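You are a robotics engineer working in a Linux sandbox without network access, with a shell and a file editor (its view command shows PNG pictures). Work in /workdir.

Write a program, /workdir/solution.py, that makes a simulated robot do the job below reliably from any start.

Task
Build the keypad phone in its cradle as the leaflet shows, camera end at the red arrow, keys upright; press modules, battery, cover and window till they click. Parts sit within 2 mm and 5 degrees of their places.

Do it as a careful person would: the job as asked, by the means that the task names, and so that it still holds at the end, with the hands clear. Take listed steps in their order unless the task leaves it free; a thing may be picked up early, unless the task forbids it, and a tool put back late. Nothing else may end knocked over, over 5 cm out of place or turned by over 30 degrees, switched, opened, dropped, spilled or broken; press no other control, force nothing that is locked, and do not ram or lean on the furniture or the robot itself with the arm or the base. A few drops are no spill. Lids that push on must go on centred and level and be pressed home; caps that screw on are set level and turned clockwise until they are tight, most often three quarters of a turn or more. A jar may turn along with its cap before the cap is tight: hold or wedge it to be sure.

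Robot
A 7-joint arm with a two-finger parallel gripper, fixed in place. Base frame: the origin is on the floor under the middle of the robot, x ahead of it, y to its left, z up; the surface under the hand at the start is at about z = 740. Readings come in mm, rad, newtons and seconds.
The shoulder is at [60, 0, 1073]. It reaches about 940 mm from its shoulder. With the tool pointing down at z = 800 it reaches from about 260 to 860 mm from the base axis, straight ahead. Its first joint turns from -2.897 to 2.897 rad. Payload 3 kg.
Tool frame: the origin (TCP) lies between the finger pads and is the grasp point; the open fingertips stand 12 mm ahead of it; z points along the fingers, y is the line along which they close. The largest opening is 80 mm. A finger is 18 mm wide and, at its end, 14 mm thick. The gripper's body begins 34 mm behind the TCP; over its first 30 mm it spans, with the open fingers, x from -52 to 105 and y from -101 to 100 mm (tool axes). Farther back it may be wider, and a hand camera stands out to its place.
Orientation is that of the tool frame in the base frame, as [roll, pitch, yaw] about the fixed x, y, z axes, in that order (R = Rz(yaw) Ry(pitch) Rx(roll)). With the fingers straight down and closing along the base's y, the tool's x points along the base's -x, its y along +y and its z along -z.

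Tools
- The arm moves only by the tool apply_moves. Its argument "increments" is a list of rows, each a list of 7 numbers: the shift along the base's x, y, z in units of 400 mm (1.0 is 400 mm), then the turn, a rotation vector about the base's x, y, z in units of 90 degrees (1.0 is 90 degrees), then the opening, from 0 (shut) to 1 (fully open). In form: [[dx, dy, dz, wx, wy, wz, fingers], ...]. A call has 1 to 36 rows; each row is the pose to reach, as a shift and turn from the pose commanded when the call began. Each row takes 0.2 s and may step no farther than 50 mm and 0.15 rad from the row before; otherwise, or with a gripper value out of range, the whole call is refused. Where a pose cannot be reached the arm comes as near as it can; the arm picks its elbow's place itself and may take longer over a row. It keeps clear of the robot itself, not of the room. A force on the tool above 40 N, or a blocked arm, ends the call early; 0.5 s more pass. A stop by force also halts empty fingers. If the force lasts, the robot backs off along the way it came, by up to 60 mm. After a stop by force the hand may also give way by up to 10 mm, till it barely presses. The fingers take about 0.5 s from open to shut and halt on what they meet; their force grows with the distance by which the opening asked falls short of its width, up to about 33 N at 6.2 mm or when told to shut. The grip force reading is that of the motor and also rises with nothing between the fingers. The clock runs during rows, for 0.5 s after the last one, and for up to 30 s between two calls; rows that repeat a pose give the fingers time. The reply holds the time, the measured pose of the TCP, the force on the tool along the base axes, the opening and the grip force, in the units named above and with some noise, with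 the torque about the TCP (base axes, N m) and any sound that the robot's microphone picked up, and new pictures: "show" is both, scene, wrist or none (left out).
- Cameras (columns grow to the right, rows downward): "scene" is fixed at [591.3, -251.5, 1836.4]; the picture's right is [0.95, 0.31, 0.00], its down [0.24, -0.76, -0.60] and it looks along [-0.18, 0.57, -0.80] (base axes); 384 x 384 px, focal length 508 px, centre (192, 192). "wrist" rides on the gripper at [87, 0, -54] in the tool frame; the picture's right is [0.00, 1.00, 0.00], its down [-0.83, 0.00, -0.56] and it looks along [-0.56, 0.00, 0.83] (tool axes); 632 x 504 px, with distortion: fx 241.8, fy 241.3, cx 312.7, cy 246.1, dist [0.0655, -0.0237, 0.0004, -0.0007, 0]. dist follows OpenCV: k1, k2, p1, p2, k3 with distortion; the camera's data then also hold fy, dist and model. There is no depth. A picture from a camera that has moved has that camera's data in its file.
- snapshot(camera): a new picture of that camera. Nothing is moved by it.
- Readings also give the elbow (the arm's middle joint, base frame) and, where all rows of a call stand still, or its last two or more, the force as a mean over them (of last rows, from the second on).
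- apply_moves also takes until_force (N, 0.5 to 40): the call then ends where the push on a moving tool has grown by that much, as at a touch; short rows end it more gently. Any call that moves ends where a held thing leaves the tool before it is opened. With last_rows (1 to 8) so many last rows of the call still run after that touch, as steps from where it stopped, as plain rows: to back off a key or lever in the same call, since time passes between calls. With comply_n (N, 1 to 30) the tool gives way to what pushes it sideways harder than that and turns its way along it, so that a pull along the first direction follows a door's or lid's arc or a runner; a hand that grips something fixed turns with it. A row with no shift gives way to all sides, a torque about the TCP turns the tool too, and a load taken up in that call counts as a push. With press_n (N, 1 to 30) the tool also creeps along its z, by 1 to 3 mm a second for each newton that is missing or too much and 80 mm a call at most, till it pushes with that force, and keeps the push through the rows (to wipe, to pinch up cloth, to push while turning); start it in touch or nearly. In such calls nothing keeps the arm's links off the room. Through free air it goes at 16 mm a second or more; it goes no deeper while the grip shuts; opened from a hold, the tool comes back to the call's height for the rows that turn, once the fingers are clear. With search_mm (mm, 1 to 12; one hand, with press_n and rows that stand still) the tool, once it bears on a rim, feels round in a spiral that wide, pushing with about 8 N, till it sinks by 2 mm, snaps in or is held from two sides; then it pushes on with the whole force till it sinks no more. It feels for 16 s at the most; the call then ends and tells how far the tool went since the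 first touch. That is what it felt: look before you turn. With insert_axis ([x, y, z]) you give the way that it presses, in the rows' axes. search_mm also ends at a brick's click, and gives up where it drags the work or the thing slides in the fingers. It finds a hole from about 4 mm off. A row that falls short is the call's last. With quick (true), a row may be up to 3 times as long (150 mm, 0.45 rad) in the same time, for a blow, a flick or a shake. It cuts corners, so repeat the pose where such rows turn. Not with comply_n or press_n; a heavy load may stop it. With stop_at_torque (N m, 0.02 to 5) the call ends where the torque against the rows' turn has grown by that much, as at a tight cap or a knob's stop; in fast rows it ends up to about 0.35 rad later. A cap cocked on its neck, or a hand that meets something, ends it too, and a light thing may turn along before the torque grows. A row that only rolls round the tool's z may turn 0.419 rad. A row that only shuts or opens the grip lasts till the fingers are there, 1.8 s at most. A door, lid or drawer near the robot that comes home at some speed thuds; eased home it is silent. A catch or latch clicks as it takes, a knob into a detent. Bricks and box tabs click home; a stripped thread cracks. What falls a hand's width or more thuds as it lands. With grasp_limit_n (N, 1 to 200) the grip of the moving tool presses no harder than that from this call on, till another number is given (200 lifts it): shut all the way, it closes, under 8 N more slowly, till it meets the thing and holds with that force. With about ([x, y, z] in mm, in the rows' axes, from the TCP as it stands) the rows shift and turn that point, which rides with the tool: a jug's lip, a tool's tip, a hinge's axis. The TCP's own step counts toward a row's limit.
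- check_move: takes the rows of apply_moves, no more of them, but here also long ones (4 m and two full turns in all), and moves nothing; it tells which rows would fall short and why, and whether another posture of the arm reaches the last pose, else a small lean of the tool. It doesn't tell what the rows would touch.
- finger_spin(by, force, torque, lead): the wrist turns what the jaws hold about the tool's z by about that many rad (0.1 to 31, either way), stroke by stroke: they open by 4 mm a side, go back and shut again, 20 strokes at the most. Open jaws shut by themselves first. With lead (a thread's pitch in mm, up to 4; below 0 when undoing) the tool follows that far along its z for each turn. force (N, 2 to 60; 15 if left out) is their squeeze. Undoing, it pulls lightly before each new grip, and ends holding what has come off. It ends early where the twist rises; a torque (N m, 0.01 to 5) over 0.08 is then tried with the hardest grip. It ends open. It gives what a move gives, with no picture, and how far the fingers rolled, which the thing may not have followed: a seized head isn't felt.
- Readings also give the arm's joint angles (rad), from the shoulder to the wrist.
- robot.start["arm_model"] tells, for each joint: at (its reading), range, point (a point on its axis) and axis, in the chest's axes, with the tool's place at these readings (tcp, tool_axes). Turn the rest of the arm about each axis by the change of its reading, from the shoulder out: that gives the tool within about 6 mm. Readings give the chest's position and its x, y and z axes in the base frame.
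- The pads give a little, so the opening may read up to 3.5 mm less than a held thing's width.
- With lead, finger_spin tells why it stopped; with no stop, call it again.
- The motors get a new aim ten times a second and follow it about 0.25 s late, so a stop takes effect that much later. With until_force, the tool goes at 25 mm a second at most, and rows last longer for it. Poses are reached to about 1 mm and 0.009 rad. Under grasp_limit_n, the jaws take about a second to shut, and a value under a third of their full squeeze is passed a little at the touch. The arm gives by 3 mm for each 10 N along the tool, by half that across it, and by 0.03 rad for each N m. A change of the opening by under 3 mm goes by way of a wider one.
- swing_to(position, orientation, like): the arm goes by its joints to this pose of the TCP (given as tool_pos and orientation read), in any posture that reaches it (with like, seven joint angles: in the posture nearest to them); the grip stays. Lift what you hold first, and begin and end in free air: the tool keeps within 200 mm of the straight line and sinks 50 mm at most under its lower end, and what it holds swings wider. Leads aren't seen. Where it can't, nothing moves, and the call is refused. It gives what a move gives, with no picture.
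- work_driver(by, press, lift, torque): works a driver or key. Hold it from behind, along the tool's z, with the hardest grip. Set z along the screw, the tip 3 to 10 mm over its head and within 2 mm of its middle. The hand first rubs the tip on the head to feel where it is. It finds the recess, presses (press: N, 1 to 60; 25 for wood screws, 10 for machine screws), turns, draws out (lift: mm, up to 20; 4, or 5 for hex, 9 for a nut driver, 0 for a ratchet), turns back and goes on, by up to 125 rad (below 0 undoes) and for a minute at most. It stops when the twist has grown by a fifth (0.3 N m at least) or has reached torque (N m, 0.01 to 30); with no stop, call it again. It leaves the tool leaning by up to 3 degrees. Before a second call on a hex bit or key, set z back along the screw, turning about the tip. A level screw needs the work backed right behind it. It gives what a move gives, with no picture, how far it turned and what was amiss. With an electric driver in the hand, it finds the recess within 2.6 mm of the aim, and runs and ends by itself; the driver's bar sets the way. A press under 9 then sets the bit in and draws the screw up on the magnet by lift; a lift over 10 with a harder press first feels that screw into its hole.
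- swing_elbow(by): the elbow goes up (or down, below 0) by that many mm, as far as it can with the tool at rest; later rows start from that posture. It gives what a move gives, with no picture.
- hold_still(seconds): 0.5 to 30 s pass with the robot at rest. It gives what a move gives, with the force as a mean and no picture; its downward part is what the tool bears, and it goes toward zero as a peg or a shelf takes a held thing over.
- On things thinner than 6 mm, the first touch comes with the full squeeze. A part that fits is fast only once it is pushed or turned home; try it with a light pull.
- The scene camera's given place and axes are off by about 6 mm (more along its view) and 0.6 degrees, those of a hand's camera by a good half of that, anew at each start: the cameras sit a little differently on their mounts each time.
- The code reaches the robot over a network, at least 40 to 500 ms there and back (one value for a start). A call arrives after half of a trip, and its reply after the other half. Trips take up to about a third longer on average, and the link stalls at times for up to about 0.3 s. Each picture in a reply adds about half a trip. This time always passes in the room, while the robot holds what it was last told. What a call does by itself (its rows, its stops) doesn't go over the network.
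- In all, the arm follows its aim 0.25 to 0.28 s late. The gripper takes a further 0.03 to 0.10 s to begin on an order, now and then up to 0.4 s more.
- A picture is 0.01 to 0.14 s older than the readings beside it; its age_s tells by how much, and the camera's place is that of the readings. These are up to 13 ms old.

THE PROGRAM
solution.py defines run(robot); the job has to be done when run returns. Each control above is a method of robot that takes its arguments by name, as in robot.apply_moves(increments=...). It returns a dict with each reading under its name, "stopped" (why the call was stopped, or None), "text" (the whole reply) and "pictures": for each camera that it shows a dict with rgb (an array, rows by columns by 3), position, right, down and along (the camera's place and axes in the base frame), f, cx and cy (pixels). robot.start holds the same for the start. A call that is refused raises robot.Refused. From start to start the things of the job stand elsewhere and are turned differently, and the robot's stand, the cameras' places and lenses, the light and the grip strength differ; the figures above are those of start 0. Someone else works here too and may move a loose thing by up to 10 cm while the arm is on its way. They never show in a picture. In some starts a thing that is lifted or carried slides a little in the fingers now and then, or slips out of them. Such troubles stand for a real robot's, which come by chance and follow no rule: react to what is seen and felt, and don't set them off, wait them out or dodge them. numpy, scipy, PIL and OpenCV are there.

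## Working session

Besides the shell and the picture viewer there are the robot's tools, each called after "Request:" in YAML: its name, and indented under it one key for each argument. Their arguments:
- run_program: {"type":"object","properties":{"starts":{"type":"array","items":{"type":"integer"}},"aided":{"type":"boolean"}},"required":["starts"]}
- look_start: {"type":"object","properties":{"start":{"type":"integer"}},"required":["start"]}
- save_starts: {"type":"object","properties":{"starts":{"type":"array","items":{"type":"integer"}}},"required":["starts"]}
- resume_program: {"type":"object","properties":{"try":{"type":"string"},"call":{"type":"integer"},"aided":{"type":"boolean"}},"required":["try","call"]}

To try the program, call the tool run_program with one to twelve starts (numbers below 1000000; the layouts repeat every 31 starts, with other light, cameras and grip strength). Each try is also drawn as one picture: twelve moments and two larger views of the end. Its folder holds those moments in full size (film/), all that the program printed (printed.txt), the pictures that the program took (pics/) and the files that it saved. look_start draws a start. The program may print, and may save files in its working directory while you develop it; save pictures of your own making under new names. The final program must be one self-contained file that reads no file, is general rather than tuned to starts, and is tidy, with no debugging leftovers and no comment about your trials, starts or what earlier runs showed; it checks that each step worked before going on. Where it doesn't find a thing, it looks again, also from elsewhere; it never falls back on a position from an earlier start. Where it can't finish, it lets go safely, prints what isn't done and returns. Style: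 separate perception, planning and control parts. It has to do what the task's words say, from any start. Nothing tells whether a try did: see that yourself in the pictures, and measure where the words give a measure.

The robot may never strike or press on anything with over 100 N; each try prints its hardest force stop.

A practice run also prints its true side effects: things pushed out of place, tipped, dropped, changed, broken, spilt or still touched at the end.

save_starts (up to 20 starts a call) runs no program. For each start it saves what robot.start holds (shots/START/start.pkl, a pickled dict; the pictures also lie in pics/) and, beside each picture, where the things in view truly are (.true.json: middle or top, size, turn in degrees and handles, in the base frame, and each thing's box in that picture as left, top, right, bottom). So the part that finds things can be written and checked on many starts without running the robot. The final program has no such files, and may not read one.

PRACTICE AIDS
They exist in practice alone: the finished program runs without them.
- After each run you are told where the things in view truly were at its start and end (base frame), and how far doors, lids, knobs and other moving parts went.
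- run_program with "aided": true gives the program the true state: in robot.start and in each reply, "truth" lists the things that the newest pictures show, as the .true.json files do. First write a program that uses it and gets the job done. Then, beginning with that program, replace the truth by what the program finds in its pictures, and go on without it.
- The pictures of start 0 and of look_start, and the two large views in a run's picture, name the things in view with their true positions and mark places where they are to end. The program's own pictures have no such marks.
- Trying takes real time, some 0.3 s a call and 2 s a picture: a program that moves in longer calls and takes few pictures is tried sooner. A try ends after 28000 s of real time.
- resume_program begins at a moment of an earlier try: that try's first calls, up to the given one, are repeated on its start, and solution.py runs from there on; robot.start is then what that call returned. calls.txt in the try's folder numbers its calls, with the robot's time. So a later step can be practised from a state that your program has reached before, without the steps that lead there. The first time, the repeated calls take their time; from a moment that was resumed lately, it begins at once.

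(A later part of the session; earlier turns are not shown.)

```bash
cd /workdir; cat src/d_search.py; cat src/e_scene.py
```

```text
def grid_points(pose, half_width, half_length, scale):
    """A raster of points in the pose's xy plane, `scale` to the mm; columns run along x and rows along y."""
    x, y = (np.arange(-int(half * scale), int(half * scale) + 1) / scale for half in (half_width, half_length))
    return pose[:3, 3] + x[None, :, None] * pose[:3, 0] + y[:, None, None] * pose[:3, 1]


def tones(colours, dark):
    """Brightness and two hues, on a log scale so that the strength of the light only shifts the first."""
    r, g, b = np.moveaxis(np.log(np.maximum(colours, 0) + dark), -1, 0)
    return np.array([(r + g + b) / 3, 0.9 * (r - b), 1.2 * (g - (r + b) / 2)], np.float32)


def top_view(view, points, scale):
    """The tones that a view shows on a raster of points, and which of the points it sees."""
    distance = np.linalg.norm(points[len(points) // 2, points.shape[1] // 2] - view.camera[:3, 3])
    colours = view.sample(view.project(points), blur=0.6 * view.focal[0] / distance / scale)
    seen = view.sees(points[::3, ::3]).repeat(3, 0).repeat(3, 1)[:len(points), :points.shape[1]]
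    return tones(colours, 0.07 * view.white), seen


@lru_cache(maxsize=100)
def painting(shape, scale):
    """The shape's colours from above, and how much brightness and hue count at each point."""
    half = shape.size[:2] / 2 + max(3.5, 1.5 / scale)
    points = grid_points(np.eye(4), *(half + 1 / scale), 4 * scale)[..., :2]
    layers = np.zeros((*points.shape[:2], 5), np.float32)
    layers[..., :3], layers[..., 3] = shape.surround[0], shape.surround[1] * (np.abs(points) < half).all(-1)
    for face in shape.faces:
        beyond = np.abs(points - (face.x, face.y)) - (face.width / 2, face.length / 2) + face.radius
        inside = np.linalg.norm(np.maximum(beyond, 0), axis=-1) <= face.radius
        layers[inside] = (*face.colour, 1, 1) if face.colour else (0.9, 0.9, 0.9, 0.2, 0)
    for (x, y), letter in shape.legend:
        ink = np.zeros(layers.shape[:2], np.uint8)
        font = cv2.FONT_HERSHEY_SIMPLEX, scale
        width, height = cv2.getTextSize(letter, *font, 1)[0]
        corner = (np.array([x, y]) - points[0, 0]) * 4 * scale - (width / 2, height / 2)
        cv2.putText(ink, letter, corner.round().astype(int).tolist(), *font, 1, round(3 * scale), bottomLeftOrigin=True)
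        layers[ink > 0, :3] = BLACK
    return cv2.GaussianBlur(layers, (0, 0), 3)


def template(shape, yaw, scale):
    """The painting turned by yaw: its tones, and the weights of brightness and hue."""
    layers, turn = painting(shape, scale), level((0, 0, 0), yaw)[:2, :2]
    middle = (np.array(layers.shape[1::-1]) - 1) / 2
    half = (np.abs(turn) @ middle / 4).astype(int)
    layers = cv2.warpAffine(layers, np.c_[turn / 4, half - turn @ middle / 4], tuple((2 * half + 1).tolist()))
    look, light, hue = tones(layers[..., :3], 0.1), layers[..., 3].copy(), layers[..., 4].copy()
    look[0] -= np.average(look[0], weights=light)
    return look, light, hue


def slide(image, kernel):
    sums = cv2.matchTemplate(image, kernel, cv2.TM_CCORR)
    return np.pad(sums, [(n // 2, n // 2) for n in kernel.shape])


def search(view, shape, centre, radius, yaws=None, scale=None, count=3, slope=(0, 0, 0)):
    """The best places for a shape within the radius of the centre, as (score, pose); it lies level or at the slope.

    The score is 1 for a perfect likeness and 0 where bare ground explains the picture as well."""
    scale = scale or shape.scale
    if yaws is None:
        steps = int(np.clip(max(shape.size) * scale, 16, 48)) // 4 * 4
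        yaws = np.arange(steps // shape.symmetry) * 2 * np.pi / steps
    plane = frame(centre + shape.face_z * UP, slope)
    ray = plane[:3, 3] - view.camera[:3, 3]
    margin = np.hypot(*shape.size[:2]) / 2 + 5 / scale + 5
    reach = radius * np.linalg.norm(ray) / max(-ray @ plane[:3, 2], 0.4 * np.linalg.norm(ray)) + margin
    points = grid_points(plane, reach, reach, scale)
    points -= (points[..., 2:] - plane[2, 3]) * ray / ray[2]
    (bright, *hues), seen = top_view(view, points, scale)
    if not seen.any():
        return []
    bright = np.where(seen, bright - np.median(bright[seen]), np.float32(0))
    vivid = sum(hue * hue for hue in hues)
    best, turned = np.zeros(seen.shape, np.float32), np.zeros(seen.shape)
    for yaw in yaws:
        look, light, inside = template(shape, yaw, scale)
        ring = np.clip(light - inside, 0, 0.2)
        ground = [slide(hue, ring) / ring.sum() for hue in hues]
        energy = (slide(bright * bright, light) - slide(bright, light) ** 2 / light.sum() + np.sum(light * look[0] ** 2)
                  + slide(vivid, inside + ring) - ring.sum() * sum(g * g for g in ground) + np.sum(inside * look[1:] ** 2))
        shared = slide(bright, light * look[0]) + sum(slide(hue, inside * own) for hue, own in zip(hues, look[1:]))
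        explained = sum(g * (slide(hue, inside) + np.sum(inside * own) - g * inside.sum())
                        for g, hue, own in zip(ground, hues, look[1:]))
        score = 1 - (energy - 2 * shared) / (energy - 2 * np.maximum(explained, 0))
        turned[score > best] = yaw
        best = np.maximum(best, score)
    best[~seen | (np.linalg.norm(points[..., :2] - centre[:2], axis=-1) > radius)] = 0
    if not best.any():
        return []
    cells = np.argwhere((best > 0.5 * best.max()) & (best == cv2.dilate(best, np.ones((7, 7)))))
    cells = sorted(map(tuple, cells), key=lambda cell: -best[cell])[:count]
    return [(float(best[cell]), frame(points[cell], slope) @ level(-shape.face_z * UP, turned[cell])) for cell in cells]


def search_anywhere(view, shape, *where, **how):
    """Like search, for light and for dark ground."""
    found = search(view, shape, *where, **how) + search(view, on_dark(shape), *where, **how)
    return sorted(found, key=lambda guess: -guess[0])


def likeness(views, shape, pose):
    """The best score that the shape's colours reach at this pose in any of the views."""
    slope = np.cross(UP, pose[:3, 2]) / np.sinc(tilt_of(pose) / np.pi)
    centre, yaw = carry(pose, shape.face_z * UP) - shape.face_z * UP, yaw_of(frame(turn=-slope) @ pose)
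    return max((score for view in views if view.faces(pose)
                for score, _ in search_anywhere(view, shape, centre, 1.5, [yaw], 1.6 * shape.scale, slope=slope)), default=0)


def right_way_round(views, shape, pose):
    """How well the views agree with what tells the shape's two ends apart, from -1 to 1."""
    look, _, weight = template(shape, 0.0, shape.scale)
    model = (look - look[:, ::-1, ::-1]) * weight * weight[::-1, ::-1]
    half = (np.array(weight.shape[::-1]) // 2 + 0.5) / shape.scale
    points = grid_points(pose @ frame(shape.face_z * UP), *half, shape.scale)
    shared, size = 0.0, 1e-9
    for view in (view for view in views if view.faces(pose)):
        picture, seen = top_view(view, points, shape.scale)
        both = seen & seen[::-1, ::-1]
        shared += np.sum((picture - picture[:, ::-1, ::-1]) * model * both)
        size += np.sum(model ** 2 * both)
    return float(np.clip(shared / size, -1, 1))


def slid_pose(shape, held, before, after):
    """The pose in the tool frame of a held part, from how its upper face has moved since an earlier view."""
    solid = painting(shape, shape.scale)[..., 4] > 0.5
    face = (np.argwhere(solid)[:, ::-1] - np.array(solid.shape[::-1]) // 2) / (4 * shape.scale)
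    face = np.c_[face, np.full(len(face), shape.face_z)]
    face = face[before.sees(carry(before.tool @ held, face))]
    face = face[np.random.default_rng(0).permutation(len(face))[:1000]]
    if len(face) < 20:
        return held
    lever, pivot = max(shape.size) / 2, frame((0, 0, TIP - 2))
    shifts = np.linspace(-7.5, 7.5, 51)
    poses = [held] + [pivot @ frame((along, 0, 0), (0, swing / lever, 0)) @ inverse(pivot) @ held
                      for along, swing in product(shifts, shifts[1::2] if lever > 20 else [0])]
    pixels = before.project(carry_all(before.tool @ np.array(poses), face))
    change = (tones(after.sample(pixels, 0.6), 0.07 * after.white)
              - tones(before.sample(pixels[:1], 0.6), 0.07 * before.white))
    # The light falls differently once the hand has turned, so an even rise across the face doesn't count.
    change[0] -= change[0] @ np.linalg.pinv(face).T @ face.T
    change[1:] -= np.median(change[1:], axis=2, keepdims=True) / 2
    costs = np.minimum(np.linalg.norm(change, axis=0), 0.5).mean(1)
    return poses[costs.argmin()] if costs.min() < 0.88 * costs[0] else held


def candidates(view, shape, centre, radius, spread, count=5):
    """Places where the view may show the shape, each fitted to the edges there and rated from 0 to 1."""
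    bodies = []
    for _, pose in search(view, shape, centre, radius, count=count):
        yaws = yaw_of(pose) + np.linspace(-1, 1, 5) * min(0.2, 3 / shape.scale / max(shape.size))
        for score, pose in search(view, shape, pose[:3, 3], 2 / shape.scale, yaws, 1.6 * shape.scale, count=1):
            body, = fit([Body(shape, pose, spread)], [view], (3, 2, 1.5))
            body.rating = np.sqrt(score * body.match)
            bodies.append(body)
    return sorted(bodies, key=lambda body: -body.rating)


SLOPES = [deg(tilt) * heading(2 * np.pi * k / count) for tilt, count in ((28, 6), (52, 10)) for k in range(count)]


def guesses(view, shape, centre, radius):
    """Rough poses in which the view may show a part that has fallen: level, leaning or tumbled; as (score, pose)."""
    rises = [np.linalg.norm(slope) * shape.size[0] for slope in SLOPES]
    leaning = [found for slope, rise in zip(SLOPES, rises) if rise < 45
               for found in search(view, shape, centre + 0.3 * rise * UP, radius, count=1, slope=slope)]
    plain = [found for blank, _ in blanks(shape) for found in search_anywhere(view, blank, centre, radius, count=1)]
    return search_anywhere(view, shape, centre, radius, count=2) + sorted(leaning, key=lambda guess: -guess[0])[:4] + plain


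def grouped(found, shape):
    """The poses of the guesses in groups that lie at one place, the likeliest first."""
    groups = []
    for _, pose in sorted(found, key=lambda guess: -guess[0]):
        group = next((group for group in groups if apart(group[0], pose) < 6 + max(shape.size) / 4), None)
        if group:
            group.append(pose)
        else:
            groups.append([pose])
    return groups


def edginess(views, shape, near, width):
    """A function that rates many poses at once, by the contrast over `width` to either side of the shape's edges."""
    some = np.random.default_rng(0).permutation(len(shape.points))[:200]
    points, normals, contrasts = shape.points[some], shape.normals[some], shape.contrasts[some].astype(np.float32)
    pairs, signed = np.vstack([points - width * normals, points + width * normals]), contrasts.any(1)
    rays = [view.camera[:3, 3] - near for view in views]
    pictures = [cv2.GaussianBlur(view.rgb / view.mount.tint.astype(np.float32), (0, 0),
                                 0.7 * width * view.focal[0] / np.linalg.norm(ray)) for view, ray in zip(views, rays)]

    def rate(poses):
        total = 0
        for view, ray, picture in zip(views, rays, pictures):
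            pixels = view.project(carry_all(poses, pairs)).astype(np.float32)
            inner, outer = np.split(cv2.remap(picture, pixels, None, cv2.INTER_LINEAR, borderMode=cv2.BORDER_REPLICATE), 2, 1)
            fall = (inner - outer) / ((inner + outer).mean(-1, keepdims=True) / 2 + 40)
            response = np.where(signed, np.sum(fall * contrasts, -1), np.linalg.norm(fall, axis=-1))
            total = total + (np.tanh(response / 0.3) @ np.where(signed, 1, 0.4)) * (poses[:, :3, 2] @ ray > 0)
        return total
    return rate


def climb(rate, pose, pivot, spread, rounds=6, brood=100):
    """(rating, pose) at the best that a swarm of poses finds, drawn each round like the best of the round before."""
    chance, centre = np.random.default_rng(0), carry(pose, pivot)
    mean, scatter = np.zeros(6), np.diag(np.square(spread))
    for _ in range(rounds):
        steps = np.vstack([mean, chance.multivariate_normal(mean, scatter, brood - 1, method="cholesky")])
        poses = np.tile(pose, (brood, 1, 1))
        poses[:, :3, :3] = Rotation.from_rotvec(steps[:, 3:]).as_matrix() @ pose[:3, :3]
        poses[:, :3, 3] = centre + steps[:, :3] - poses[:, :3, :3] @ pivot
        ratings = rate(poses)
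        best = steps[np.argsort(-ratings)[:brood // 8]]
        scatter = 0.2 * scatter + 0.8 * (best - mean).T @ (best - mean) / len(best)
        mean = best.mean(0)
    return ratings.max(), poses[ratings.argmax()]


def pinpoint(shape, poses, views):
    """The body that best explains the edges in views from several sides, starting from rough poses."""
    near, pivot, spread = poses[0][:3, 3], shape.face_z * UP, np.array([2, 2, 7, 0.2, 0.2, 0.1])
    rough, fine = (edginess(views, shape, near, width) for width in (min(2, shape.size[1] / 5), 0.8))
    best = sorted((climb(rough, pose, pivot, spread) for pose in poses), key=lambda found: -found[0])[:6]
    bodies = [Body(shape, climb(fine, pose, pivot, spread / 2.5)[1], (5, 5, 5, 0.3, 0.3, 0.3)) for _, pose in best]
    return max((fit([body], views, (3, 2, 1.5, 1.5))[0] for body in bodies), key=lambda body: body.match)


def light_tint(view):
    """The colour of the light, from the palest bright things in the picture."""
    pixels = view.rgb[:320:2, ::2].reshape(-1, 3).astype(float)
    pixels = pixels[(pixels[:, 1] > 0.75 * view.white) & (pixels.max(1) < 250)]
    warmth = pixels[:, 0] / (pixels[:, 2] + 1)
    pale = pixels[warmth <= np.percentile(warmth, 30)]
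    return np.median(pale / pale.mean(1)[:, None], 0)


def find_cradle(view, table):
    """The cradle's pose, with y towards its red arrow, or None."""
    for body in candidates(view, CRADLE, np.r_[view.camera[:2, 3], table], 330, LYING, count=4):
        arrow = right_way_round([view], CRADLE, body.pose)
        if body.rating > 0.6 and abs(arrow) > 0.45:
            return body.pose @ level((0, 0, 0), np.pi * (arrow < 0))
    return None


def covers(shape, pose, points, margin=0.0):
    return (np.abs(carry(inverse(pose), points)[..., :2]) < shape.size[:2] / 2 + margin).all(-1)


def overlap(shape, pose, other, other_pose):
    """Whether the middle of either of two things lies within the outline of the other."""
    return covers(shape, pose, other_pose[:3, 3], 2) or covers(other, other_pose, pose[:3, 3], 2)


def turned_like(shape, pose, model):
    """Of the poses in which a symmetric shape looks the same, that which is turned most like the model."""
    step = 2 * np.pi / shape.symmetry
    return pose @ level((0, 0, 0), step * np.round(wrap(yaw_of(model) - yaw_of(pose)) / step))


def corners_of(shape, pose):
    return box_corners(shape.box(pose))[::2]


def measure(shape, pose, views, blockers=(), shift=(4, 4, 0), spread=LOOSE):
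    """The body near this pose that best explains the edges in the views."""
    body = vote(Body(shape, pose, spread), views, shift, min(0.2, 6 / max(shape.size)), blockers)
    return fit([body], views, (2, 1.5, 1.5), blockers)[0]


def recognise(shape, pose, view, relief, blockers):
    """The part in a close view, if it clearly lies flat where it was last known to; else None."""
    ground = relief.under(shape, pose)
    if tilt_of(pose) > 0.03 or abs(pose[2, 3] - ground) > 3:
        return None
    body = measure(shape, flattened(pose, ground), [view], blockers, spread=FLAT)
    sure = body.match > 0.75 and (not shape.legend or right_way_round([view], shape, body.pose) > 0.4)
    return body if sure else None


def tumbled(shape, centre, views):
    """The bodies that best explain the views if a small part lies there on its side or on its back."""
    bodies = []
    for blank, rolls in blanks(shape):
        found = search_anywhere(views[0], blank, centre, 12, count=1)
        if found:
            box = pinpoint(blank, [pose for _, pose in found], views)
            for roll in rolls:
                pose = box.pose @ frame(blank.size[2] / 2 * UP, (roll, 0, 0)) @ frame(-shape.size[2] / 2 * UP)
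                body, = fit([Body(shape, pose, (0.5, 0.5, 0.5, 0.1, 0.05, 0.05))], views, (2, 1.5))
                if roll == np.pi:
                    body.rating = np.sqrt(box.match * likeness(views, blank, box.pose)) - 0.12
                else:
                    body.rating = np.sqrt((box.match + body.match) / 2 * likeness(views, shape, body.pose))
                bodies.append(body)
    return bodies


def examine(shape, poses, views, relief):
    """The part as it may lie at a place, however it has fallen, from close views of that place from several sides."""
    centre = np.r_[poses[0][:2, 3], max(np.median(relief.beneath(shape, poses[0])), relief.scene.table + 8)]
    body = pinpoint(shape, poses + [pose for _, pose in guesses(views[0], shape, centre, 18)], views)
    if shape.flank:
        body.rating = np.sqrt(body.match * likeness(views, shape, body.pose))
        bodies = [body] + (tumbled(shape, centre, views) if body.rating < 0.82 else [])
        for body in bodies:
            body.rating *= box_corners(shape.box(body.pose))[:, 2].min() > relief.beneath(shape, body.pose).min() - 3.6
        return max(bodies, key=lambda body: body.rating)
    if shape.legend:
        way = right_way_round(views, shape, body.pose)
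        body.pose, body.match = body.pose @ level((0, 0, 0), np.pi * (way < 0)), body.match * min(0.5 + 1.5 * abs(way), 1)
    else:
        body = pinpoint(shape, [body.pose, body.pose @ level((0, 0, 0), np.pi)], views) if body.match < 0.8 else body
    body.rating = body.match
    return body


def find_mats(points, pale, cell):
    """The two places in a raster where a parts board best covers what is pale (1) and has wood (-1) around it."""
    mats, (u, v) = [], np.moveaxis(grid_points(np.eye(4), 200, 200, 1 / cell)[..., :2], -1, 0)
    for _ in range(2):
        scores = []
        for yaw in deg(np.arange(-90, 90, 3)):
            c, s = np.cos(yaw), np.sin(yaw)
            beyond = np.maximum(np.abs(c * u + s * v) - MAT.size[0] / 2, np.abs(c * v - s * u) - MAT.size[1] / 2)
            score = slide(pale, np.float32(np.select([beyond < 0, beyond < 12], [1, -1])))
            scores.append((score.max(), yaw, np.unravel_index(score.argmax(), score.shape)))
        _, yaw, best = max(scores)
        mats.append(level(points[best], bearing(points[0, 1] - points[0, 0]) + yaw))
        pale = np.where(covers(MAT, mats[-1], points), np.float32(-1), pale)
    return mats


class Scene:
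    """What is known of the table: the poses of the cradle and the parts, and what else stands there."""

    FIELD = (560, 400)      # half the width and depth of the area around the cradle that is mapped
    CELL = 5.0              # of the rasters of the ground
    STAND = 14.0            # the height of the little stands on which parts are laid out

    def __init__(self, cradle):
        self.poses = {CRADLE: cradle}
        self.mats, self.stands = [], []
        self.wood = self.depth = self.clutter = None

    @property
    def table(self):
        return self.poses[CRADLE][2, 3]

    @property
    def facing(self):
        """The direction of the red arrow."""
        return yaw_of(self.poses[CRADLE]) + np.pi / 2

    def spot(self, across, ahead):
        return carry(self.poses[CRADLE], (across, ahead, 0))

    def boxes(self, without=()):
        return [box for shape, pose in self.poses.items() if shape not in without for box in shape.boxes(pose)]

    def taken(self, shape, pose):
        """Whether something else is known to be at the place where the shape seems to be."""
        return self.depth[self.cells(pose[:3, 3], self.CELL)] > 40 or any(
            overlap(shape, pose, other, there) for other, there in self.poses.items() if other is not shape)

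    def raster(self):
        """The points of the field, and how far each lies to the right of and behind the cradle."""
        flat = grid_points(np.eye(4), *self.FIELD, 1 / self.CELL)
        return carry(self.poses[CRADLE], flat), flat[..., 0], flat[..., 1]

    def cells(self, points, cell):
        """Row and column of the points in a raster of the field."""
        flat = carry(inverse(self.poses[CRADLE]), points)[..., :2] + self.FIELD
        return tuple(np.clip(flat[..., k] / cell + 0.5, 0, 2 * self.FIELD[k] / cell).astype(int) for k in (1, 0))

    def map_ground(self, views):
        """Notes where the bare wood shows, and where the parts boards lie."""
        points, _, behind = self.raster()
        looks, seen = map(np.array, zip(*(top_view(view, points, 1 / self.CELL) for view in views)))
        hues = np.moveaxis(looks[:, 1:], 1, -1)
        wood_hue = np.median(hues[seen & (hues[..., 0] > 0.3)], 0)
        self.wood = (seen & (np.linalg.norm(hues - wood_hue, axis=-1) < 0.5 * wood_hue[0])).any(0)
        self.mats = find_mats(points, np.float32(np.where(self.wood, -1, seen.any(0) & (behind < 160))), self.CELL)
        self.map_clutter()

    def map_clutter(self):
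        """Takes all that is neither bare nor known for something that rises from the table: steeply, except
        for the leaflet, which leans back behind the cradle."""
        points, beside, behind = self.raster()
        free = self.wood | (behind < -150)
        for shape, pose in [*self.poses.items(), *((MAT, mat) for mat in self.mats)]:
            free |= covers(shape, pose, points, 12)
        labels = cv2.connectedComponents(cv2.morphologyEx(np.uint8(free), cv2.MORPH_CLOSE, np.ones((5, 5))))[1]
        blocked = labels != labels[self.cells(self.spot(0, 0), self.CELL)]
        self.depth = cv2.distanceTransform(np.uint8(blocked), cv2.DIST_L2, 5) * self.CELL
        leaning = 1.4 * self.CELL * np.cumsum(blocked & (behind > 0), 0) * blocked
        heights = np.where((np.abs(beside) < 300) & (behind > 0), leaning, 4 * self.depth)
        self.clutter = np.minimum(cv2.dilate(np.float32(heights), np.ones((3, 7))), 300)

    def identify(self, shapes, sights):
        """Looks for the shapes in the sights (view, middle, radius) and notes where they are, the surest first."""
        found, sure = [], set()
        for view, middle, radius in sights:
            for shape in (shape for shape in shapes if shape not in sure):
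                low = shape in (SHELL, COVER)
                bodies = candidates(view, shape, np.r_[middle[:2], self.table + (4 if low else self.STAND)],
                                    radius, LOOSE if low else LYING, count=3)
                found += bodies
                sure |= {shape for body in bodies if body.rating > 0.72}
            if len(sure) == len(shapes):
                break
        noted = []
        for alone, body in product((True, False), sorted(found, key=lambda body: -body.rating)):
            if body.shape not in self.poses and (
                    body.rating > 0.4 and not self.taken(body.shape, body.pose) if alone else body.rating > 0.65):
                body.pose = self.poses[body.shape] = turned_like(body.shape, body.pose, self.poses[CRADLE])
                noted.append(body)
        return noted

    def calibrate(self, parts, far_views, near_views):
        """Fits the camera's seat together with all things, and notes the stands on which the parts lie."""
        bodies = [Body(shape, flattened(pose, self.table), FLAT)
                  for shape, pose in [(CRADLE, self.poses[CRADLE]), *((MAT, mat) for mat in self.mats)]]
        for part in parts:
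            standing = part.shape not in (SHELL, COVER) and part.pose[2, 3] > self.table + self.STAND / 4
            bodies.append(Body(part.shape, flattened(part.pose, self.table + self.STAND), (10, 10, 1, 0.002, 0.002, 0.3))
                          if standing else Body(part.shape, part.pose, LOOSE))
        fit(bodies, far_views, (5, 3, 2), calibrate=True)
        covering = [body.shape.box(body.pose) for body in bodies if body.shape in (SHELL, COVER)]
        for view in near_views:
            view.blockers += covering
        fit(bodies, far_views + near_views, (5, 3, 2, 1.5), calibrate=True)
        self.mats = [body.pose for body in bodies if body.shape is MAT]
        for body in bodies:
            if body.shape is not MAT:
                self.poses[body.shape] = body.pose
            self.note_stand(body.shape, body.pose)
        self.map_clutter()

    def note_stand(self, shape, pose):
        """A part that lies level at the height of a stand shows that there is one."""
        if abs(pose[2, 3] - self.table - self.STAND) < 2.5 and tilt_of(pose) < 0.07:
            half = 0.4 * shape.size[:2]
            self.stands.append(Box(flattened(pose, self.table), (*-half, 0), (*half, self.STAND)))

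    def note(self, shape, pose):
        """Notes where a part has been found again; one that is all but level is taken to lie flat on what is under it."""
        if tilt_of(pose) < (0.14 if shape.flank else 0.035):
            if Relief(self).under(shape, pose) < pose[2, 3] - 4:
                self.note_stand(shape, flattened(pose, pose[2, 3]))
            ground = Relief(self).under(shape, pose)
            pose = flattened(pose, ground if abs(pose[2, 3] - ground) < 1.5 else pose[2, 3])
        self.poses[shape] = pose


class Relief:
    """The height of the known things at each place on the table."""

    def __init__(self, scene, without=()):
        self.scene = scene
        self.heights = np.full(2 * np.array(scene.FIELD[::-1]) + 1, scene.table, np.float32)
        boxes = [MAT.box(mat) for mat in scene.mats] + scene.stands + scene.boxes(without)
        for corners in sorted(map(box_corners, boxes), key=lambda corners: corners[:, 2].max()):
            hull = cv2.convexHull(np.column_stack(scene.cells(corners, 1)[::-1]).astype(np.int32))
            cv2.fillConvexPoly(self.heights, hull, float(corners[:, 2].max()))

    def at(self, points):
        return self.heights[self.scene.cells(points, 1)]

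    def beneath(self, shape, pose):
        return self.at(grid_points(pose, *(shape.size[:2] / 2 - 2), 0.5))

    def under(self, shape, pose):
        """The height of what would bear the shape."""
        return float(self.beneath(shape, pose).max())

    def clearance(self, points):
        """By how much the points pass over the known things, and over the clutter."""
        clutter = self.scene.table + self.scene.clutter[self.scene.cells(points, self.scene.CELL)]
        return (points[..., 2] - self.at(points)).min(), (points[..., 2] - clutter).min()
```

```bash
cd /workdir; cat src/c_perception.py; cat dev/lib.py; cat dev/trace.py dev/stress.py dev/sum.py
```

```text
# ======================================================================================
# Perception
# ======================================================================================

# Where the hand camera is said to sit in the tool frame; its true seat is calibrated at each start.
CAMERA_SEAT = frame((86.6, 0, -53.65), [[0, -0.82688, -0.56238], [1, 0, 0], [0, -0.56238, 0.82688]])
TIP = 12.0                  # the fingertips stand this far ahead of the TCP
FINGER_WIDTH, FINGER_THICKNESS = 18.0, 14.0


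def finger_boxes(tool, gap, margin=0.0):
    """The two fingertips and the shanks behind them."""
    boxes = []
    for side in (0, np.pi):
        pose = tool @ level((0, 0, 0), side)
        half, inner = FINGER_WIDTH / 2 + margin, gap / 2
        boxes.append(Box(pose, (-half, inner - margin, -7), (half, inner + FINGER_THICKNESS + margin, TIP + margin)))
        boxes.append(Box(pose, (-half - 2, inner + 5, -22), (half + 2, inner + 25, -5)))
        boxes.append(Box(pose, (-half - 3, inner + 12, -40), (half + 3, inner + 29, -22)))
    return boxes


class Mount:
    """How the hand camera sits off its given place, and the colour of the light."""

    def __init__(self):
        self.error = np.eye(4)
        self.tint = np.ones(3)


class View:
    """A picture of the hand camera with all that is needed to project into it."""

    def __init__(self, picture, gap, mount):
        self.rgb, self.gap, self.mount = picture["rgb"], gap, mount
        self.fine = self.rgb.astype(np.uint16) * 256
        self.white = float(np.percentile(self.rgb[:320:4, ::4, 1], 75))
        axes = np.column_stack([picture[k] for k in ("right", "down", "along")])
        self.given = frame(picture["position"], Rotation.from_matrix(axes).as_matrix())
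        self.tool = self.given @ inverse(CAMERA_SEAT)
        self.focal = np.array([picture["f"], picture.get("fy", picture["f"])])
        self.centre = np.array([picture["cx"], picture["cy"]])
        self.distortion = picture.get("dist", np.zeros(5))
        self.blockers = finger_boxes(self.tool, gap, 0.7) + [Box(self.tool, (-55, -105, -64), (45, 105, -35))]

    @property
    def camera(self):
        return self.given @ self.mount.error

    def project(self, points):
        p = carry(inverse(self.camera), points)
        depth = np.maximum(p[..., 2], 1e-3)
        x, y = np.clip(p[..., 0] / depth, -1.6, 1.6), np.clip(p[..., 1] / depth, -1.3, 1.3)
        k1, k2, p1, p2, k3 = self.distortion
        r2 = x * x + y * y
        k = 1 + r2 * (k1 + r2 * (k2 + r2 * k3))
        bent = np.stack([x * k + 2 * p1 * x * y + p2 * (r2 + 2 * x * x),
                         y * k + p1 * (r2 + 2 * y * y) + 2 * p2 * x * y], -1)
        return bent * self.focal + self.centre

    def sees(self, points, blockers=()):
        pixels = self.project(points)
        rows, columns = self.rgb.shape[:2]
        seen = ((pixels > 3) & (pixels < (columns - 4, rows - 45))).all(-1)
        eye = self.camera[:3, 3]
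        for box in [*self.blockers, *blockers]:
            seen &= ~hidden_by(box, eye, points)
        return seen

    def faces(self, pose):
        """Whether the camera looks onto the upper side of something at this pose, and not just along it."""
        ray = self.camera[:3, 3] - pose[:3, 3]
        return ray @ pose[:3, 2] > 0.3 * np.linalg.norm(ray)

    def sample(self, pixels, blur=0.0):
        """White-balanced colours at these pixels (an array of rows by columns by 2)."""
        pixels = pixels.astype(np.float32)
        image = cv2.GaussianBlur(self.fine, (0, 0), min(blur, 6)) if blur > 0.4 else self.fine
        colours = cv2.remap(image, pixels[..., 0], pixels[..., 1], cv2.INTER_CUBIC, borderMode=cv2.BORDER_REPLICATE)
        return colours / (256 * self.mount.tint).astype(np.float32)


# A thing whose pose is being fitted.  prior and spread: where it is expected, and how surely
# (shifts and turns in its own axes).
class Body:
    def __init__(self, shape, pose, spread, prior=None):
        self.shape, self.pose = shape, pose
        self.prior = pose if prior is None else prior
        self.spread = np.array(spread, float)
        self.match = self.rating = 0.0


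FLAT = (10, 10, 0.002, 2e-5, 2e-5, 0.3)
LYING = (10, 10, 6, 0.02, 0.02, 0.3)
LOOSE = (10, 10, 6, 0.15, 0.15, 0.3)
STEADY = (3, 3, 0.5, 0.03, 0.03, 0.1)
Edges = namedtuple("Edges", "index points across target weight expected response")


def find_edges(view, body, reach, blockers=()):
    """Looks up to `reach` pixels to either side of each of the body's visible edge points."""
    shape, pose = body.shape, body.pose
    eye = carry(inverse(pose), view.camera[:3, 3])
    wall_seen = np.sum((eye - shape.points) * shape.normals, 1) * shape.steps > 0
    foot = shape.points - np.abs(shape.steps)[:, None] * UP - 0.2 * (shape.steps < 0)[:, None] * shape.normals
    tangent = np.cross(UP, shape.normals)
    top_px = view.project(carry(pose, shape.points))
    along = view.project(carry(pose, shape.points + 0.1 * tangent)) - top_px
    along /= np.maximum(np.linalg.norm(along, axis=1), 1e-9)[:, None]
    across = np.c_[along[:, 1], -along[:, 0]]
    outward = view.project(carry(pose, shape.points + 0.1 * shape.normals)) - top_px
    across *= np.sign(np.sum(across * outward, 1))[:, None]
    wall_px = np.abs(np.sum((view.project(carry(pose, foot)) - top_px) * across, 1))

    # A coloured wall ends at its foot; a grey one gives two edges, of use only where they coincide.
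    by_hue = (np.abs(shape.contrasts.sum(1)) < 0.1) & shape.contrasts.any(1)
    points = np.where((wall_seen & by_hue)[:, None], foot, shape.points)
    slim = wall_seen & ~by_hue & (wall_px < 0.8)
    points = np.where(slim[:, None], (foot + shape.points) / 2, points)
    usable = (~wall_seen | by_hue | slim) & view.faces(pose)
    just_outside = points + 0.3 * (shape.steps > 0)[:, None] * shape.normals
    usable &= view.sees(carry(pose, just_outside), [*blockers, *(Box(pose, *block) for block in shape.blocks)])
    index = np.flatnonzero(usable)
    points, across, along = points[index], across[index], along[index]
    if not len(index):
        return Edges(index, points, across, np.zeros(0), np.zeros(0), 0, None)

    pixels = view.project(carry(pose, points))
    steps = np.arange(-reach - 1, reach + 1.01, 0.25)
    line = pixels[:, None] + steps[None, :, None] * across[:, None]
    profile = view.sample(np.concatenate([line - along[:, None], line, line + along[:, None]]))
    profile = profile.reshape(3, len(index), -1, 3).mean(0)
    fall = (profile[:, :-6] - profile[:, 6:]) / (profile.mean((1, 2))[:, None, None] + 40)
    contrasts = shape.contrasts[index]
    response = np.where(contrasts.any(1)[:, None], np.einsum("nsc,nc->ns", fall, contrasts),
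                        np.linalg.norm(fall, axis=2))
    middle, places = response[:, 1:-1], steps[4:-4]
    peaks = (middle >= response[:, :-2]) & (middle > response[:, 2:]) & (middle > 0.035)
    rating = np.where(peaks, middle * np.exp(-0.5 * (places / (0.6 * reach)) ** 2), 0)
    best, rows = rating.argmax(1), np.arange(len(index))
    before, peak, after = (response[rows, best + k] for k in range(3))
    place = places[best] + 0.125 * (before - after) / np.minimum(before - 2 * peak + after, -1e-9)
    weight = np.where(peaks[rows, best], np.minimum(peak / 0.2, 1) ** 2, 0)
    target = np.sum(pixels * across, 1) + np.where(weight > 0, place, 0)
    return Edges(index, points, across, target, weight, len(index), middle)


def edge_errors(view, body, edges):
    """Distances in pixels from the model's edges to those found, and how they change with each point's place."""
    world = carry(body.pose, edges.points)
    moved = view.project(world[None] + 0.01 * np.vstack([np.zeros(3), np.eye(3)])[:, None])
    values = np.sum(moved * edges.across, 2)
    return values[0] - edges.target, (values[1:] - values[0]).T / 0.01, world


def vote(body, views, shift, turn, blockers=()):
    """Moves the body by up to `shift` (x, y, z) and `turn` to where most of its edges find a strong response."""
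    lever = np.hypot(*body.shape.size[:2]) / 2
    limits = np.array([*shift, turn * lever])
    axes = [np.linspace(-limit, limit, 2 * int(min(np.ceil(limit / 0.5), 8)) + 1) for limit in limits]
    trials = np.stack(np.meshgrid(*axes), -1).reshape(-1, 4).astype(np.float32)
    score = np.zeros(len(trials))
    for view in views:
        reach = np.ceil(np.linalg.norm(limits) * view.focal[0] / np.linalg.norm(view.camera[:3, 3] - body.pose[:3, 3]))
        edges = find_edges(view, body, reach + 1, blockers)
        if edges.expected:
            _, slope, world = edge_errors(view, body, edges)
            swing = np.cross(world - body.pose[:3, 3], slope) @ body.pose[:3, 2] / lever
            middle = edges.response.shape[1] // 2
            strength = np.sqrt(np.clip(edges.response, 0, 0.5))
            for rates, profile in zip(np.c_[slope @ body.pose[:3, :3], swing], strength):
                score += profile[np.clip(4 * trials @ rates + middle + 0.5, 0, 2 * middle).astype(int)]
    best = trials[np.argmax(score - 1e-3 * np.linalg.norm(trials, axis=1))]
    body.pose = body.pose @ level(best[:3], best[3] / lever)
    return body


def fit(bodies, views, reaches=(5, 3, 2, 1.5), blockers=(), calibrate=False):
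    """Moves the bodies (and, to calibrate, the camera on its mount) till their edges lie on those in the views."""
    mount, size = views[0].mount, 6 * len(bodies) + 6
    mount_spread = np.array([6, 6, 10, 0.012, 0.012, 0.012]) if calibrate else np.full(6, 1e-9)
    for reach in reaches:
        found = [(i, view, find_edges(view, body, reach, blockers)) for i, body in enumerate(bodies) for view in views]
        found = [item for item in found if item[2].expected]
        for _ in range(3):
            normal, gradient = np.zeros((size, size)), np.zeros(size)
            for i, view, edges in found:
                body, camera = bodies[i], view.camera
                error, slope, world = edge_errors(view, body, edges)
                jacobian = np.hstack([
                    slope @ body.pose[:3, :3], np.cross(world - body.pose[:3, 3], slope) @ body.pose[:3, :3],
                    -slope @ camera[:3, :3], -np.cross(world - camera[:3, 3], slope) @ camera[:3, :3]])
                weight = edges.weight / (1 + (error / (0.25 * reach)) ** 2) / 0.7 ** 2
                slots = np.r_[6 * i:6 * i + 6, size - 6:size]
                normal[np.ix_(slots, slots)] += jacobian.T @ (weight[:, None] * jacobian)
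                gradient[slots] += jacobian.T @ (weight * error)
            spread = np.concatenate([body.spread for body in bodies] + [mount_spread])
            drift = np.concatenate([offset(body.pose, body.prior) for body in bodies]
                                   + [offset(mount.error, np.eye(4)) * calibrate])
            step = -np.linalg.solve(normal + np.diag(spread ** -2.0), gradient + drift / spread ** 2)
            for i, body in enumerate(bodies):
                body.pose = body.pose @ frame(step[6 * i:6 * i + 3], step[6 * i + 3:6 * i + 6])
            if calibrate:
                mount.error = mount.error @ frame(step[-6:-3], step[-3:])
    for i, body in enumerate(bodies):
        mine = [(view, edges) for k, view, edges in found if k == i]
        hits = sum(np.sum((np.abs(edge_errors(view, body, edges)[0]) < 0.7) & (edges.weight > 0))
                   for view, edges in mine)
        body.match = hits / max(sum(edges.expected for _, edges in mine), 0.15 * len(body.shape.points))
    return bodies


import glob,sys,pickle
sys.path.insert(0,'/workdir/dev')
for f in sorted(glob.glob('/workdir/src/[a-z]_*.py')): exec(compile(open(f).read(),f,'exec'))
import vis
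from vis import save,grid,load
np.set_printoptions(precision=2,suppress=True,linewidth=160)
NAMES={'back shell':SHELL,'main board':BOARD,'number keypad':NUMBER_KEYS,'call keypad':CALL_KEYS,'charging port':PORT,'flat battery':BATTERY,'vibration motor':MOTOR,'loudspeaker':SPEAKER,'square camera':CAMERA,'display':DISPLAY,'earpiece':EARPIECE,'front cover':COVER,'screen window':WINDOW}
def true_pose(t): return level([*t['centre'][:2],t['foot_top_z'][0]+(0 if t['tilt']==0 else 3)],deg(t['yaw']))
def overlay(view,bodies,zoom=4,pad=12,size=None,reach=1.5,blockers=()):
    px=np.vstack([view.project(box_corners(b.shape.box(b.pose))) for b in bodies])
    lo=np.maximum(px.min(0)-pad,0).astype(int); hi=np.minimum(px.max(0)+pad,(632,504)).astype(int)
    if (hi-lo).min()<4: return np.zeros((10,10,3),np.uint8)
    if size: zoom=size/max(hi-lo)
    im=cv2.resize(view.rgb[lo[1]:hi[1],lo[0]:hi[0]],None,fx=zoom,fy=zoom,interpolation=cv2.INTER_CUBIC)
    for b in bodies:
        e=find_edges(view,b,reach,blockers)
        if not e.expected: continue
        err,_,w=edge_errors(view,b,e)
        for q,er,wt in zip(view.project(w),err,e.weight):
            c=(255,0,255) if wt==0 else (0,255,255) if abs(er)<0.7 else (255,0,0)
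            cv2.circle(im,tuple(((q-lo+0.5)*zoom-0.5).round().astype(int).tolist()),1,c,-1)
    return im
def flat(view,pose,z,w,h,s):
    u=(np.arange(int(w*s))-(int(w*s)-1)/2)/s; v=-(np.arange(int(h*s))-(int(h*s)-1)/2)/s
    P=carry(pose,np.stack(np.broadcast_arrays(u[None,:],v[:,None],z),-1))
    q=view.project(P).astype(np.float32)
    return cv2.remap(view.rgb,q[...,0],q[...,1],cv2.INTER_CUBIC)
import json,os
def state(run,n=None):
    fs=sorted(glob.glob(f'/workdir/runs/{run}/state*.pkl'),key=lambda f:int(f.split('state')[-1][:-4] or 0))
    return pickle.load(open(fs[-1] if n is None else f'/workdir/runs/{run}/state{n}.pkl','rb'))
def pic(run,n,mount=None,gap=80):
    p=json.load(open(f'/workdir/runs/{run}/pics/{n:03d}_wrist.json')); p['rgb']=cv2.imread(f'/workdir/runs/{run}/pics/{n:03d}_wrist.png')[...,::-1].copy()
    for k in ('position','right','down','along','dist'): p[k]=np.array(p[k])
    return View(p,gap,mount or Mount())
def mount_of(st):
    m=Mount(); m.error,m.tint=st['error'],st['tint']; return m
def six(v): return '[%.2f %.2f %.2f | %.1f %.1f %.1f]'%tuple(np.array(v)*[1,1,1,1e3,1e3,1e3])
BY={s.name:s for s in [CRADLE,*NAMES.values()]}
def scene_of(st):
    S=Scene(st['poses']['cradle']); S.poses={BY[n]:p for n,p in st['poses'].items()}; S.mats=st['mats']; S.stands=[Box(*b) for b in st['stands']]; S.wood=st['wood']; S.map_clutter(); return S
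def gs(g): return '(%.0f %.0f %.1f) %.0f l%.0f r%.1f'%(*g.pose[:2,3],g.pose[2,3]-TIP,np.degrees(yaw_of(g.pose)),np.degrees(tilt_of(g.pose)),g.room)
def ps(p): return '(%.1f %.1f %.1f y%.1f t%.1f)'%(*p[:3,3],np.degrees(yaw_of(p)),np.degrees(tilt_of(p)))
def nth(run,k,mount=None,gap=80):
    fs=sorted(glob.glob(f'/workdir/runs/{run}/pics/*_wrist.json'),key=lambda f:int(os.path.basename(f).split('_')[0]))
    return pic(run,int(os.path.basename(fs[k]).split('_')[0]),mount,gap)
def drops(pattern='022_*'):
    for d in sorted(glob.glob('/workdir/runs/'+pattern)):
        run=os.path.basename(d); st=state(run,None if 0 else min(int(f.split('state')[-1][:-4]) for f in glob.glob(d+'/state*.pkl'))); m=mount_of(st)
        for e in pickle.load(open(d+'/drops.pkl','rb')):
            e['run']=run; e['st']=dict(st,poses=e['poses']); e['mount']=m; e['shape']=BY[e['name']]
            e['views']=lambda e=e:[nth(e['run'],e['first']+k+1,e['mount']) for k in range(4)]
            yield e
def crop(v,c,r,size=180):
    q=v.project(np.array(c,float)); d=np.linalg.norm(v.camera[:3,3]-c); s=size/2/(r*v.focal[0]/d)
    return cv2.warpAffine(v.rgb,np.array([[s,0,size/2-s*q[0]],[0,s,size/2-s*q[1]]]),(size,size),flags=cv2.INTER_CUBIC)
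LOG=open('log.txt','w')
def say(*a): print(*a,file=LOG,flush=True)
def tr(sh):
    t=SPY.T.get([k for k,s in NAMES.items() if s is sh][0]); return 'T%s y%s t%s z%s'%(t['centre'][:2],t['yaw'],t['tilt'],t['foot_top_z']) if t else ''
def ps(p): return '(%.1f %.1f %.1f y%.1f t%.1f)'%(*p[:3,3],np.degrees(yaw_of(p)),np.degrees(tilt_of(p)))
def spy(owner,name,text):
    f=getattr(owner,name) if owner else globals()[name]
    def g(*a,**k):
        r=f(*a,**k)
        try: t=text(r,*a,**k)
        except Exception as e: t='trace error %r'%e
        if t: say('%d/%d %s %s'%(SPY.n,SPY.pics,name,t))
        return r
    setattr(owner,name,g) if owner else globals().__setitem__(name,g)
def keep(s,tag):
    pickle.dump(dict(error=s.arm.mount.error,tint=s.arm.mount.tint,poses={k.name:v for k,v in s.scene.poses.items()},mats=s.scene.mats,stands=[tuple(b) for b in s.scene.stands],wood=s.scene.wood,T=SPY.T),open('state%d.pkl'%SPY.n,'wb')); return tag
def gs(g): return 'at(%.0f %.0f %.1f) yaw%.0f lean%.0f room%.1f'%(*g.pose[:2,3],g.pose[2,3]-TIP,np.degrees(yaw_of(g.pose)),180-np.degrees(tilt_of(g.pose)),g.room)
spy(Assembler,'survey',lambda r,s:keep(s,'%s table %.2f %s'%(six(offset(s.arm.mount.error,np.eye(4))),s.scene.table,ps(s.scene.poses[CRADLE]))))
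spy(Scene,'identify',lambda r,s,*a:' '.join('%s %.2f %s'%(b.shape.name[-6:],b.rating,ps(b.pose) if len(r)==1 else '') for b in r) or 'none')
spy(None,'recognise',lambda r,sh,p,*a:'%s %s -> %s %s'%(sh.name,ps(p),'%s m%.2f'%(ps(r.pose),r.match) if r else None,tr(sh)))
spy(None,'examine',lambda r,sh,p,v,*a:'%s %s %dv -> %s m%.2f r%.2f %s'%(sh.name,ps(p[0]),len(v),ps(r.pose),r.match,r.rating,tr(sh)))
spy(Assembler,'track_down',lambda r,s,st,l:keep(s,'%s'%(ps(s.scene.poses[st.shape]) if r else None)))
spy(Assembler,'push_home',lambda r,s,st,rub:'%s rub=%s'%(st.shape.name,rub))
spy(None,'choose_grip',lambda r,st,p,g,rel,m:'%s %s w%.0f cost%.1f fault%.1f'%(gs(r[0]),r[1],r[0].width,r[0].cost,fault(p@r[0].pose,r[0].width+2*r[0].room,rel)))
spy(None,'choose_spot',lambda r,*a:ps(r) if r is not None else 'None')
spy(Arm,'reach_down',lambda r,s,t:'%s %s f%.1f'%(r,six(offset(s.tool,t)),s.force[2]) if not r or s.force[2]>1.5 else '')
def gr(r,s,sh,g,v):
    t='%s %s gap%.1f'%(r,ps(s.scene.poses[sh]),s.arm.gap)
    if r:
        p=s.arm.tool@s.hold.pose; b=fit([Body(sh,p,(1,1,.1,.02,.02,.05))],[s.arm.view],(3,2,1.5))[0]; m=fit([Body(sh,p,[1e-4]*6)],[s.arm.view],(1.5,))[0].match
        t+=' m%.2f %s free m%.2f %s'%(m,six(offset(g.pose@s.hold.pose,np.eye(4))),b.match,six(offset(b.pose,p)))
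    return t
spy(Assembler,'grasp',gr)
spy(Assembler,'bring',lambda r,s,*a,**k:'' if r else 'FAILED hold=%s tool %s'%(bool(s.hold),ps(s.arm.tool)))
spy(None,'slid_pose',lambda r,sh,h,a,b:'%.2f %s'%(np.linalg.norm(corners_of(sh,r)-corners_of(sh,h),axis=1).max(),six(offset(r,h))))
_fb=Assembler.find_base
def fb(s,shape,views):
    p=s.scene.poses[shape]; b=_fb(s,shape,views); o=offset(b.pose,p)
    if s.hold or np.hypot(*o[:2])>.3 or b.match<.6: say('   base %s m%.2f moved %.2f %.2f %.1f'%(shape.name[-5:],b.match,o[0],o[1],o[5]*1e3))
    return b
Assembler.find_base=fb
spy(Arm,'settle',lambda r,s,t,*a:'' if r else 'FAILED %s'%six(offset(s.tool,t)))
spy(Arm,'bear_down',lambda r,s,f,low:'%s f%.1f/%.0f z%+.2f side %.1f %.1f'%('SNAP' if r else '',s.force[2],f,s.tool[2,3]-low,*s.force[:2]))
spy(Arm,'wiggle',lambda r,s,*a:'f%.1f'%s.force[2])
spy(Assembler,'inspect',lambda r,s,st:'%s m%.2f lift%.2f %s'%(six(offset(r[0].pose,s.seat(st))),r[0].match,lift_of(st.shape,r[0].pose,s.seat(st)),tr(st.shape)))
_is=is_seated
def is_seated(b,seat):
    r=_is(b,seat)
    if not r: say('   not seated',b.shape.name,six(offset(b.pose,seat)),'m%.2f lift%.2f'%(b.match,lift_of(b.shape,b.pose,seat)))
    return r
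spy(Assembler,'attempt',lambda r,s,st:keep(s,'%s %s t=%.0f cpu=%.0f\n'%(st.shape.name,st.shape in s.done,s.arm.reply['time_s'],time.process_time())) if st.shape in s.done or not r or s.attempts[st.shape]>=12 else 'again')
_run=run
def run(r):
    global SPY
    SPY=Spy(r); SPY.say=say
    try: _run(SPY)
    except Exception:
        import traceback; say(traceback.format_exc()); print(traceback.format_exc()[-300:])

# development only: makes the first carry of a part end with an opened hand, to exercise the recovery
def _run(r):
    rng=np.random.default_rng(int(r.start['pictures']['scene']['rgb'].sum()))
    A=Assembler(r); arm=A.arm; dropped=set(); move=Arm.move; bring=Assembler.bring
    chosen={s.shape for s in STEPS if rng.random()<DROP_RATE}
    def bad_bring(s,target,look=False):
        sh=s.hold.shape
        if look and sh in chosen and sh not in dropped:
            dropped.add(sh); travel=Assembler.travel
            def bad_travel(s,target,opening=None,look=False):
                Assembler.travel=travel; hold=s.hold
                points=np.vstack([hand_points(round(arm.gap)),grid_points(hold.pose,*(sh.size[:2]/2+4),.25).reshape(-1,3)])
                poses=route(arm.aim,target,points,6,Relief(s.scene,[sh]))
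                rows=interpolate([arm.aim,poses[0],poses[0],*poses[3:-1:3],poses[-1],poses[-1],target],25,.13)[:33]
                k=rng.integers(3,max(len(rows)-1,4)); rows=rows[:k+3]; inc=arm.rows_to(rows); arm.opening=arm.gap+8
                for row in inc[k:]: row[6]=min(arm.opening/80,1)
                arm.read(r.apply_moves(increments=inc)); arm.aim=arm.tool; say('0/0 STRESS',sh.name,k,len(rows)); return False
            Assembler.travel=bad_travel
        return bring(s,target,look)
    Assembler.bring=bad_bring
    left=A.build(); A.withdraw(); print('Not done: '+', '.join(left) if left else 'The phone is assembled.')
import sys,re,glob
"""one line for each start: what happened to each part"""
for d in sorted(glob.glob('/workdir/runs/%s_start*'%sys.argv[1]),key=lambda d:int(d.split('start')[-1])):
    out=[];cur=''
    try: L=open(d+'/log.txt').read().split('\n')
    except: continue
    for l in L:
        w=l.split()
        if not w: continue
        if 'Traceback' in l: cur+=' CRASH'
        if 'heard: pop' in l or ('heard' in l and 'snap' not in l): cur+='{%s}'%l.split('heard:')[1].split('/')[0].strip()[:12]
        if 'out of reach' in l: cur+='R'
        if '40 N' in l or 'too high' in l or 'blocked' in l: cur+='F!'
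        if len(w)<2: continue
        if w[1]=='identify' and len(w)<12: cur+='?'
        elif w[1]=='recognise':
            if '-> None' in l: cur+='n'
            else:
                a=re.findall(r'\((\S+) (\S+) (\S+) y(\S+) t(\S+)\)',l); 
                if abs(float(a[0][0])-float(a[1][0]))+abs(float(a[0][1])-float(a[1][1]))>8 and not cur.endswith('D'): cur+='m'
        elif w[1]=='examine': cur+='e'
        elif w[1]=='push_home': cur+='p'
        elif w[1]=='grasp': cur+='g' if w[2]=='True' else 'x'
        elif w[1]=='bring': cur+='D' if 'hold=False' in l else 'B'
        elif w[1]=='slid_pose' and float(w[2])>.5: cur+='s%.0f'%float(w[2])
        elif w[1]=='choose_spot': cur+='L'
        elif w[1]=='wiggle': cur+='w'
        elif w[1]=='inspect': cur+='i'
        elif w[1]=='bear_down' and 'SNAP' in l: cur+='*'
        elif w[0]=='not': cur+='~'
        elif w[1]=='attempt' and w[2]!='again':
            n=re.search(r'attempt (.*) (True|False) t=(\d+)',l)
            nm=n.group(1).split(); nm=(nm[0] if 'keypad' in nm else nm[-1])[:4]
            if cur not in ('gi','g*i','gi*pi') or n.group(2)=='False': out.append('%s:%s%s'%(nm,cur,'' if n.group(2)=='True' else ' FAIL'))
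            cur=''; t=n.group(3)
    print(d.split('start')[-1],'t=%s'%t if 't' in dir() else '',' '.join(out),cur,'=>',open(d+'/printed.txt').read().strip()[-60:])
```

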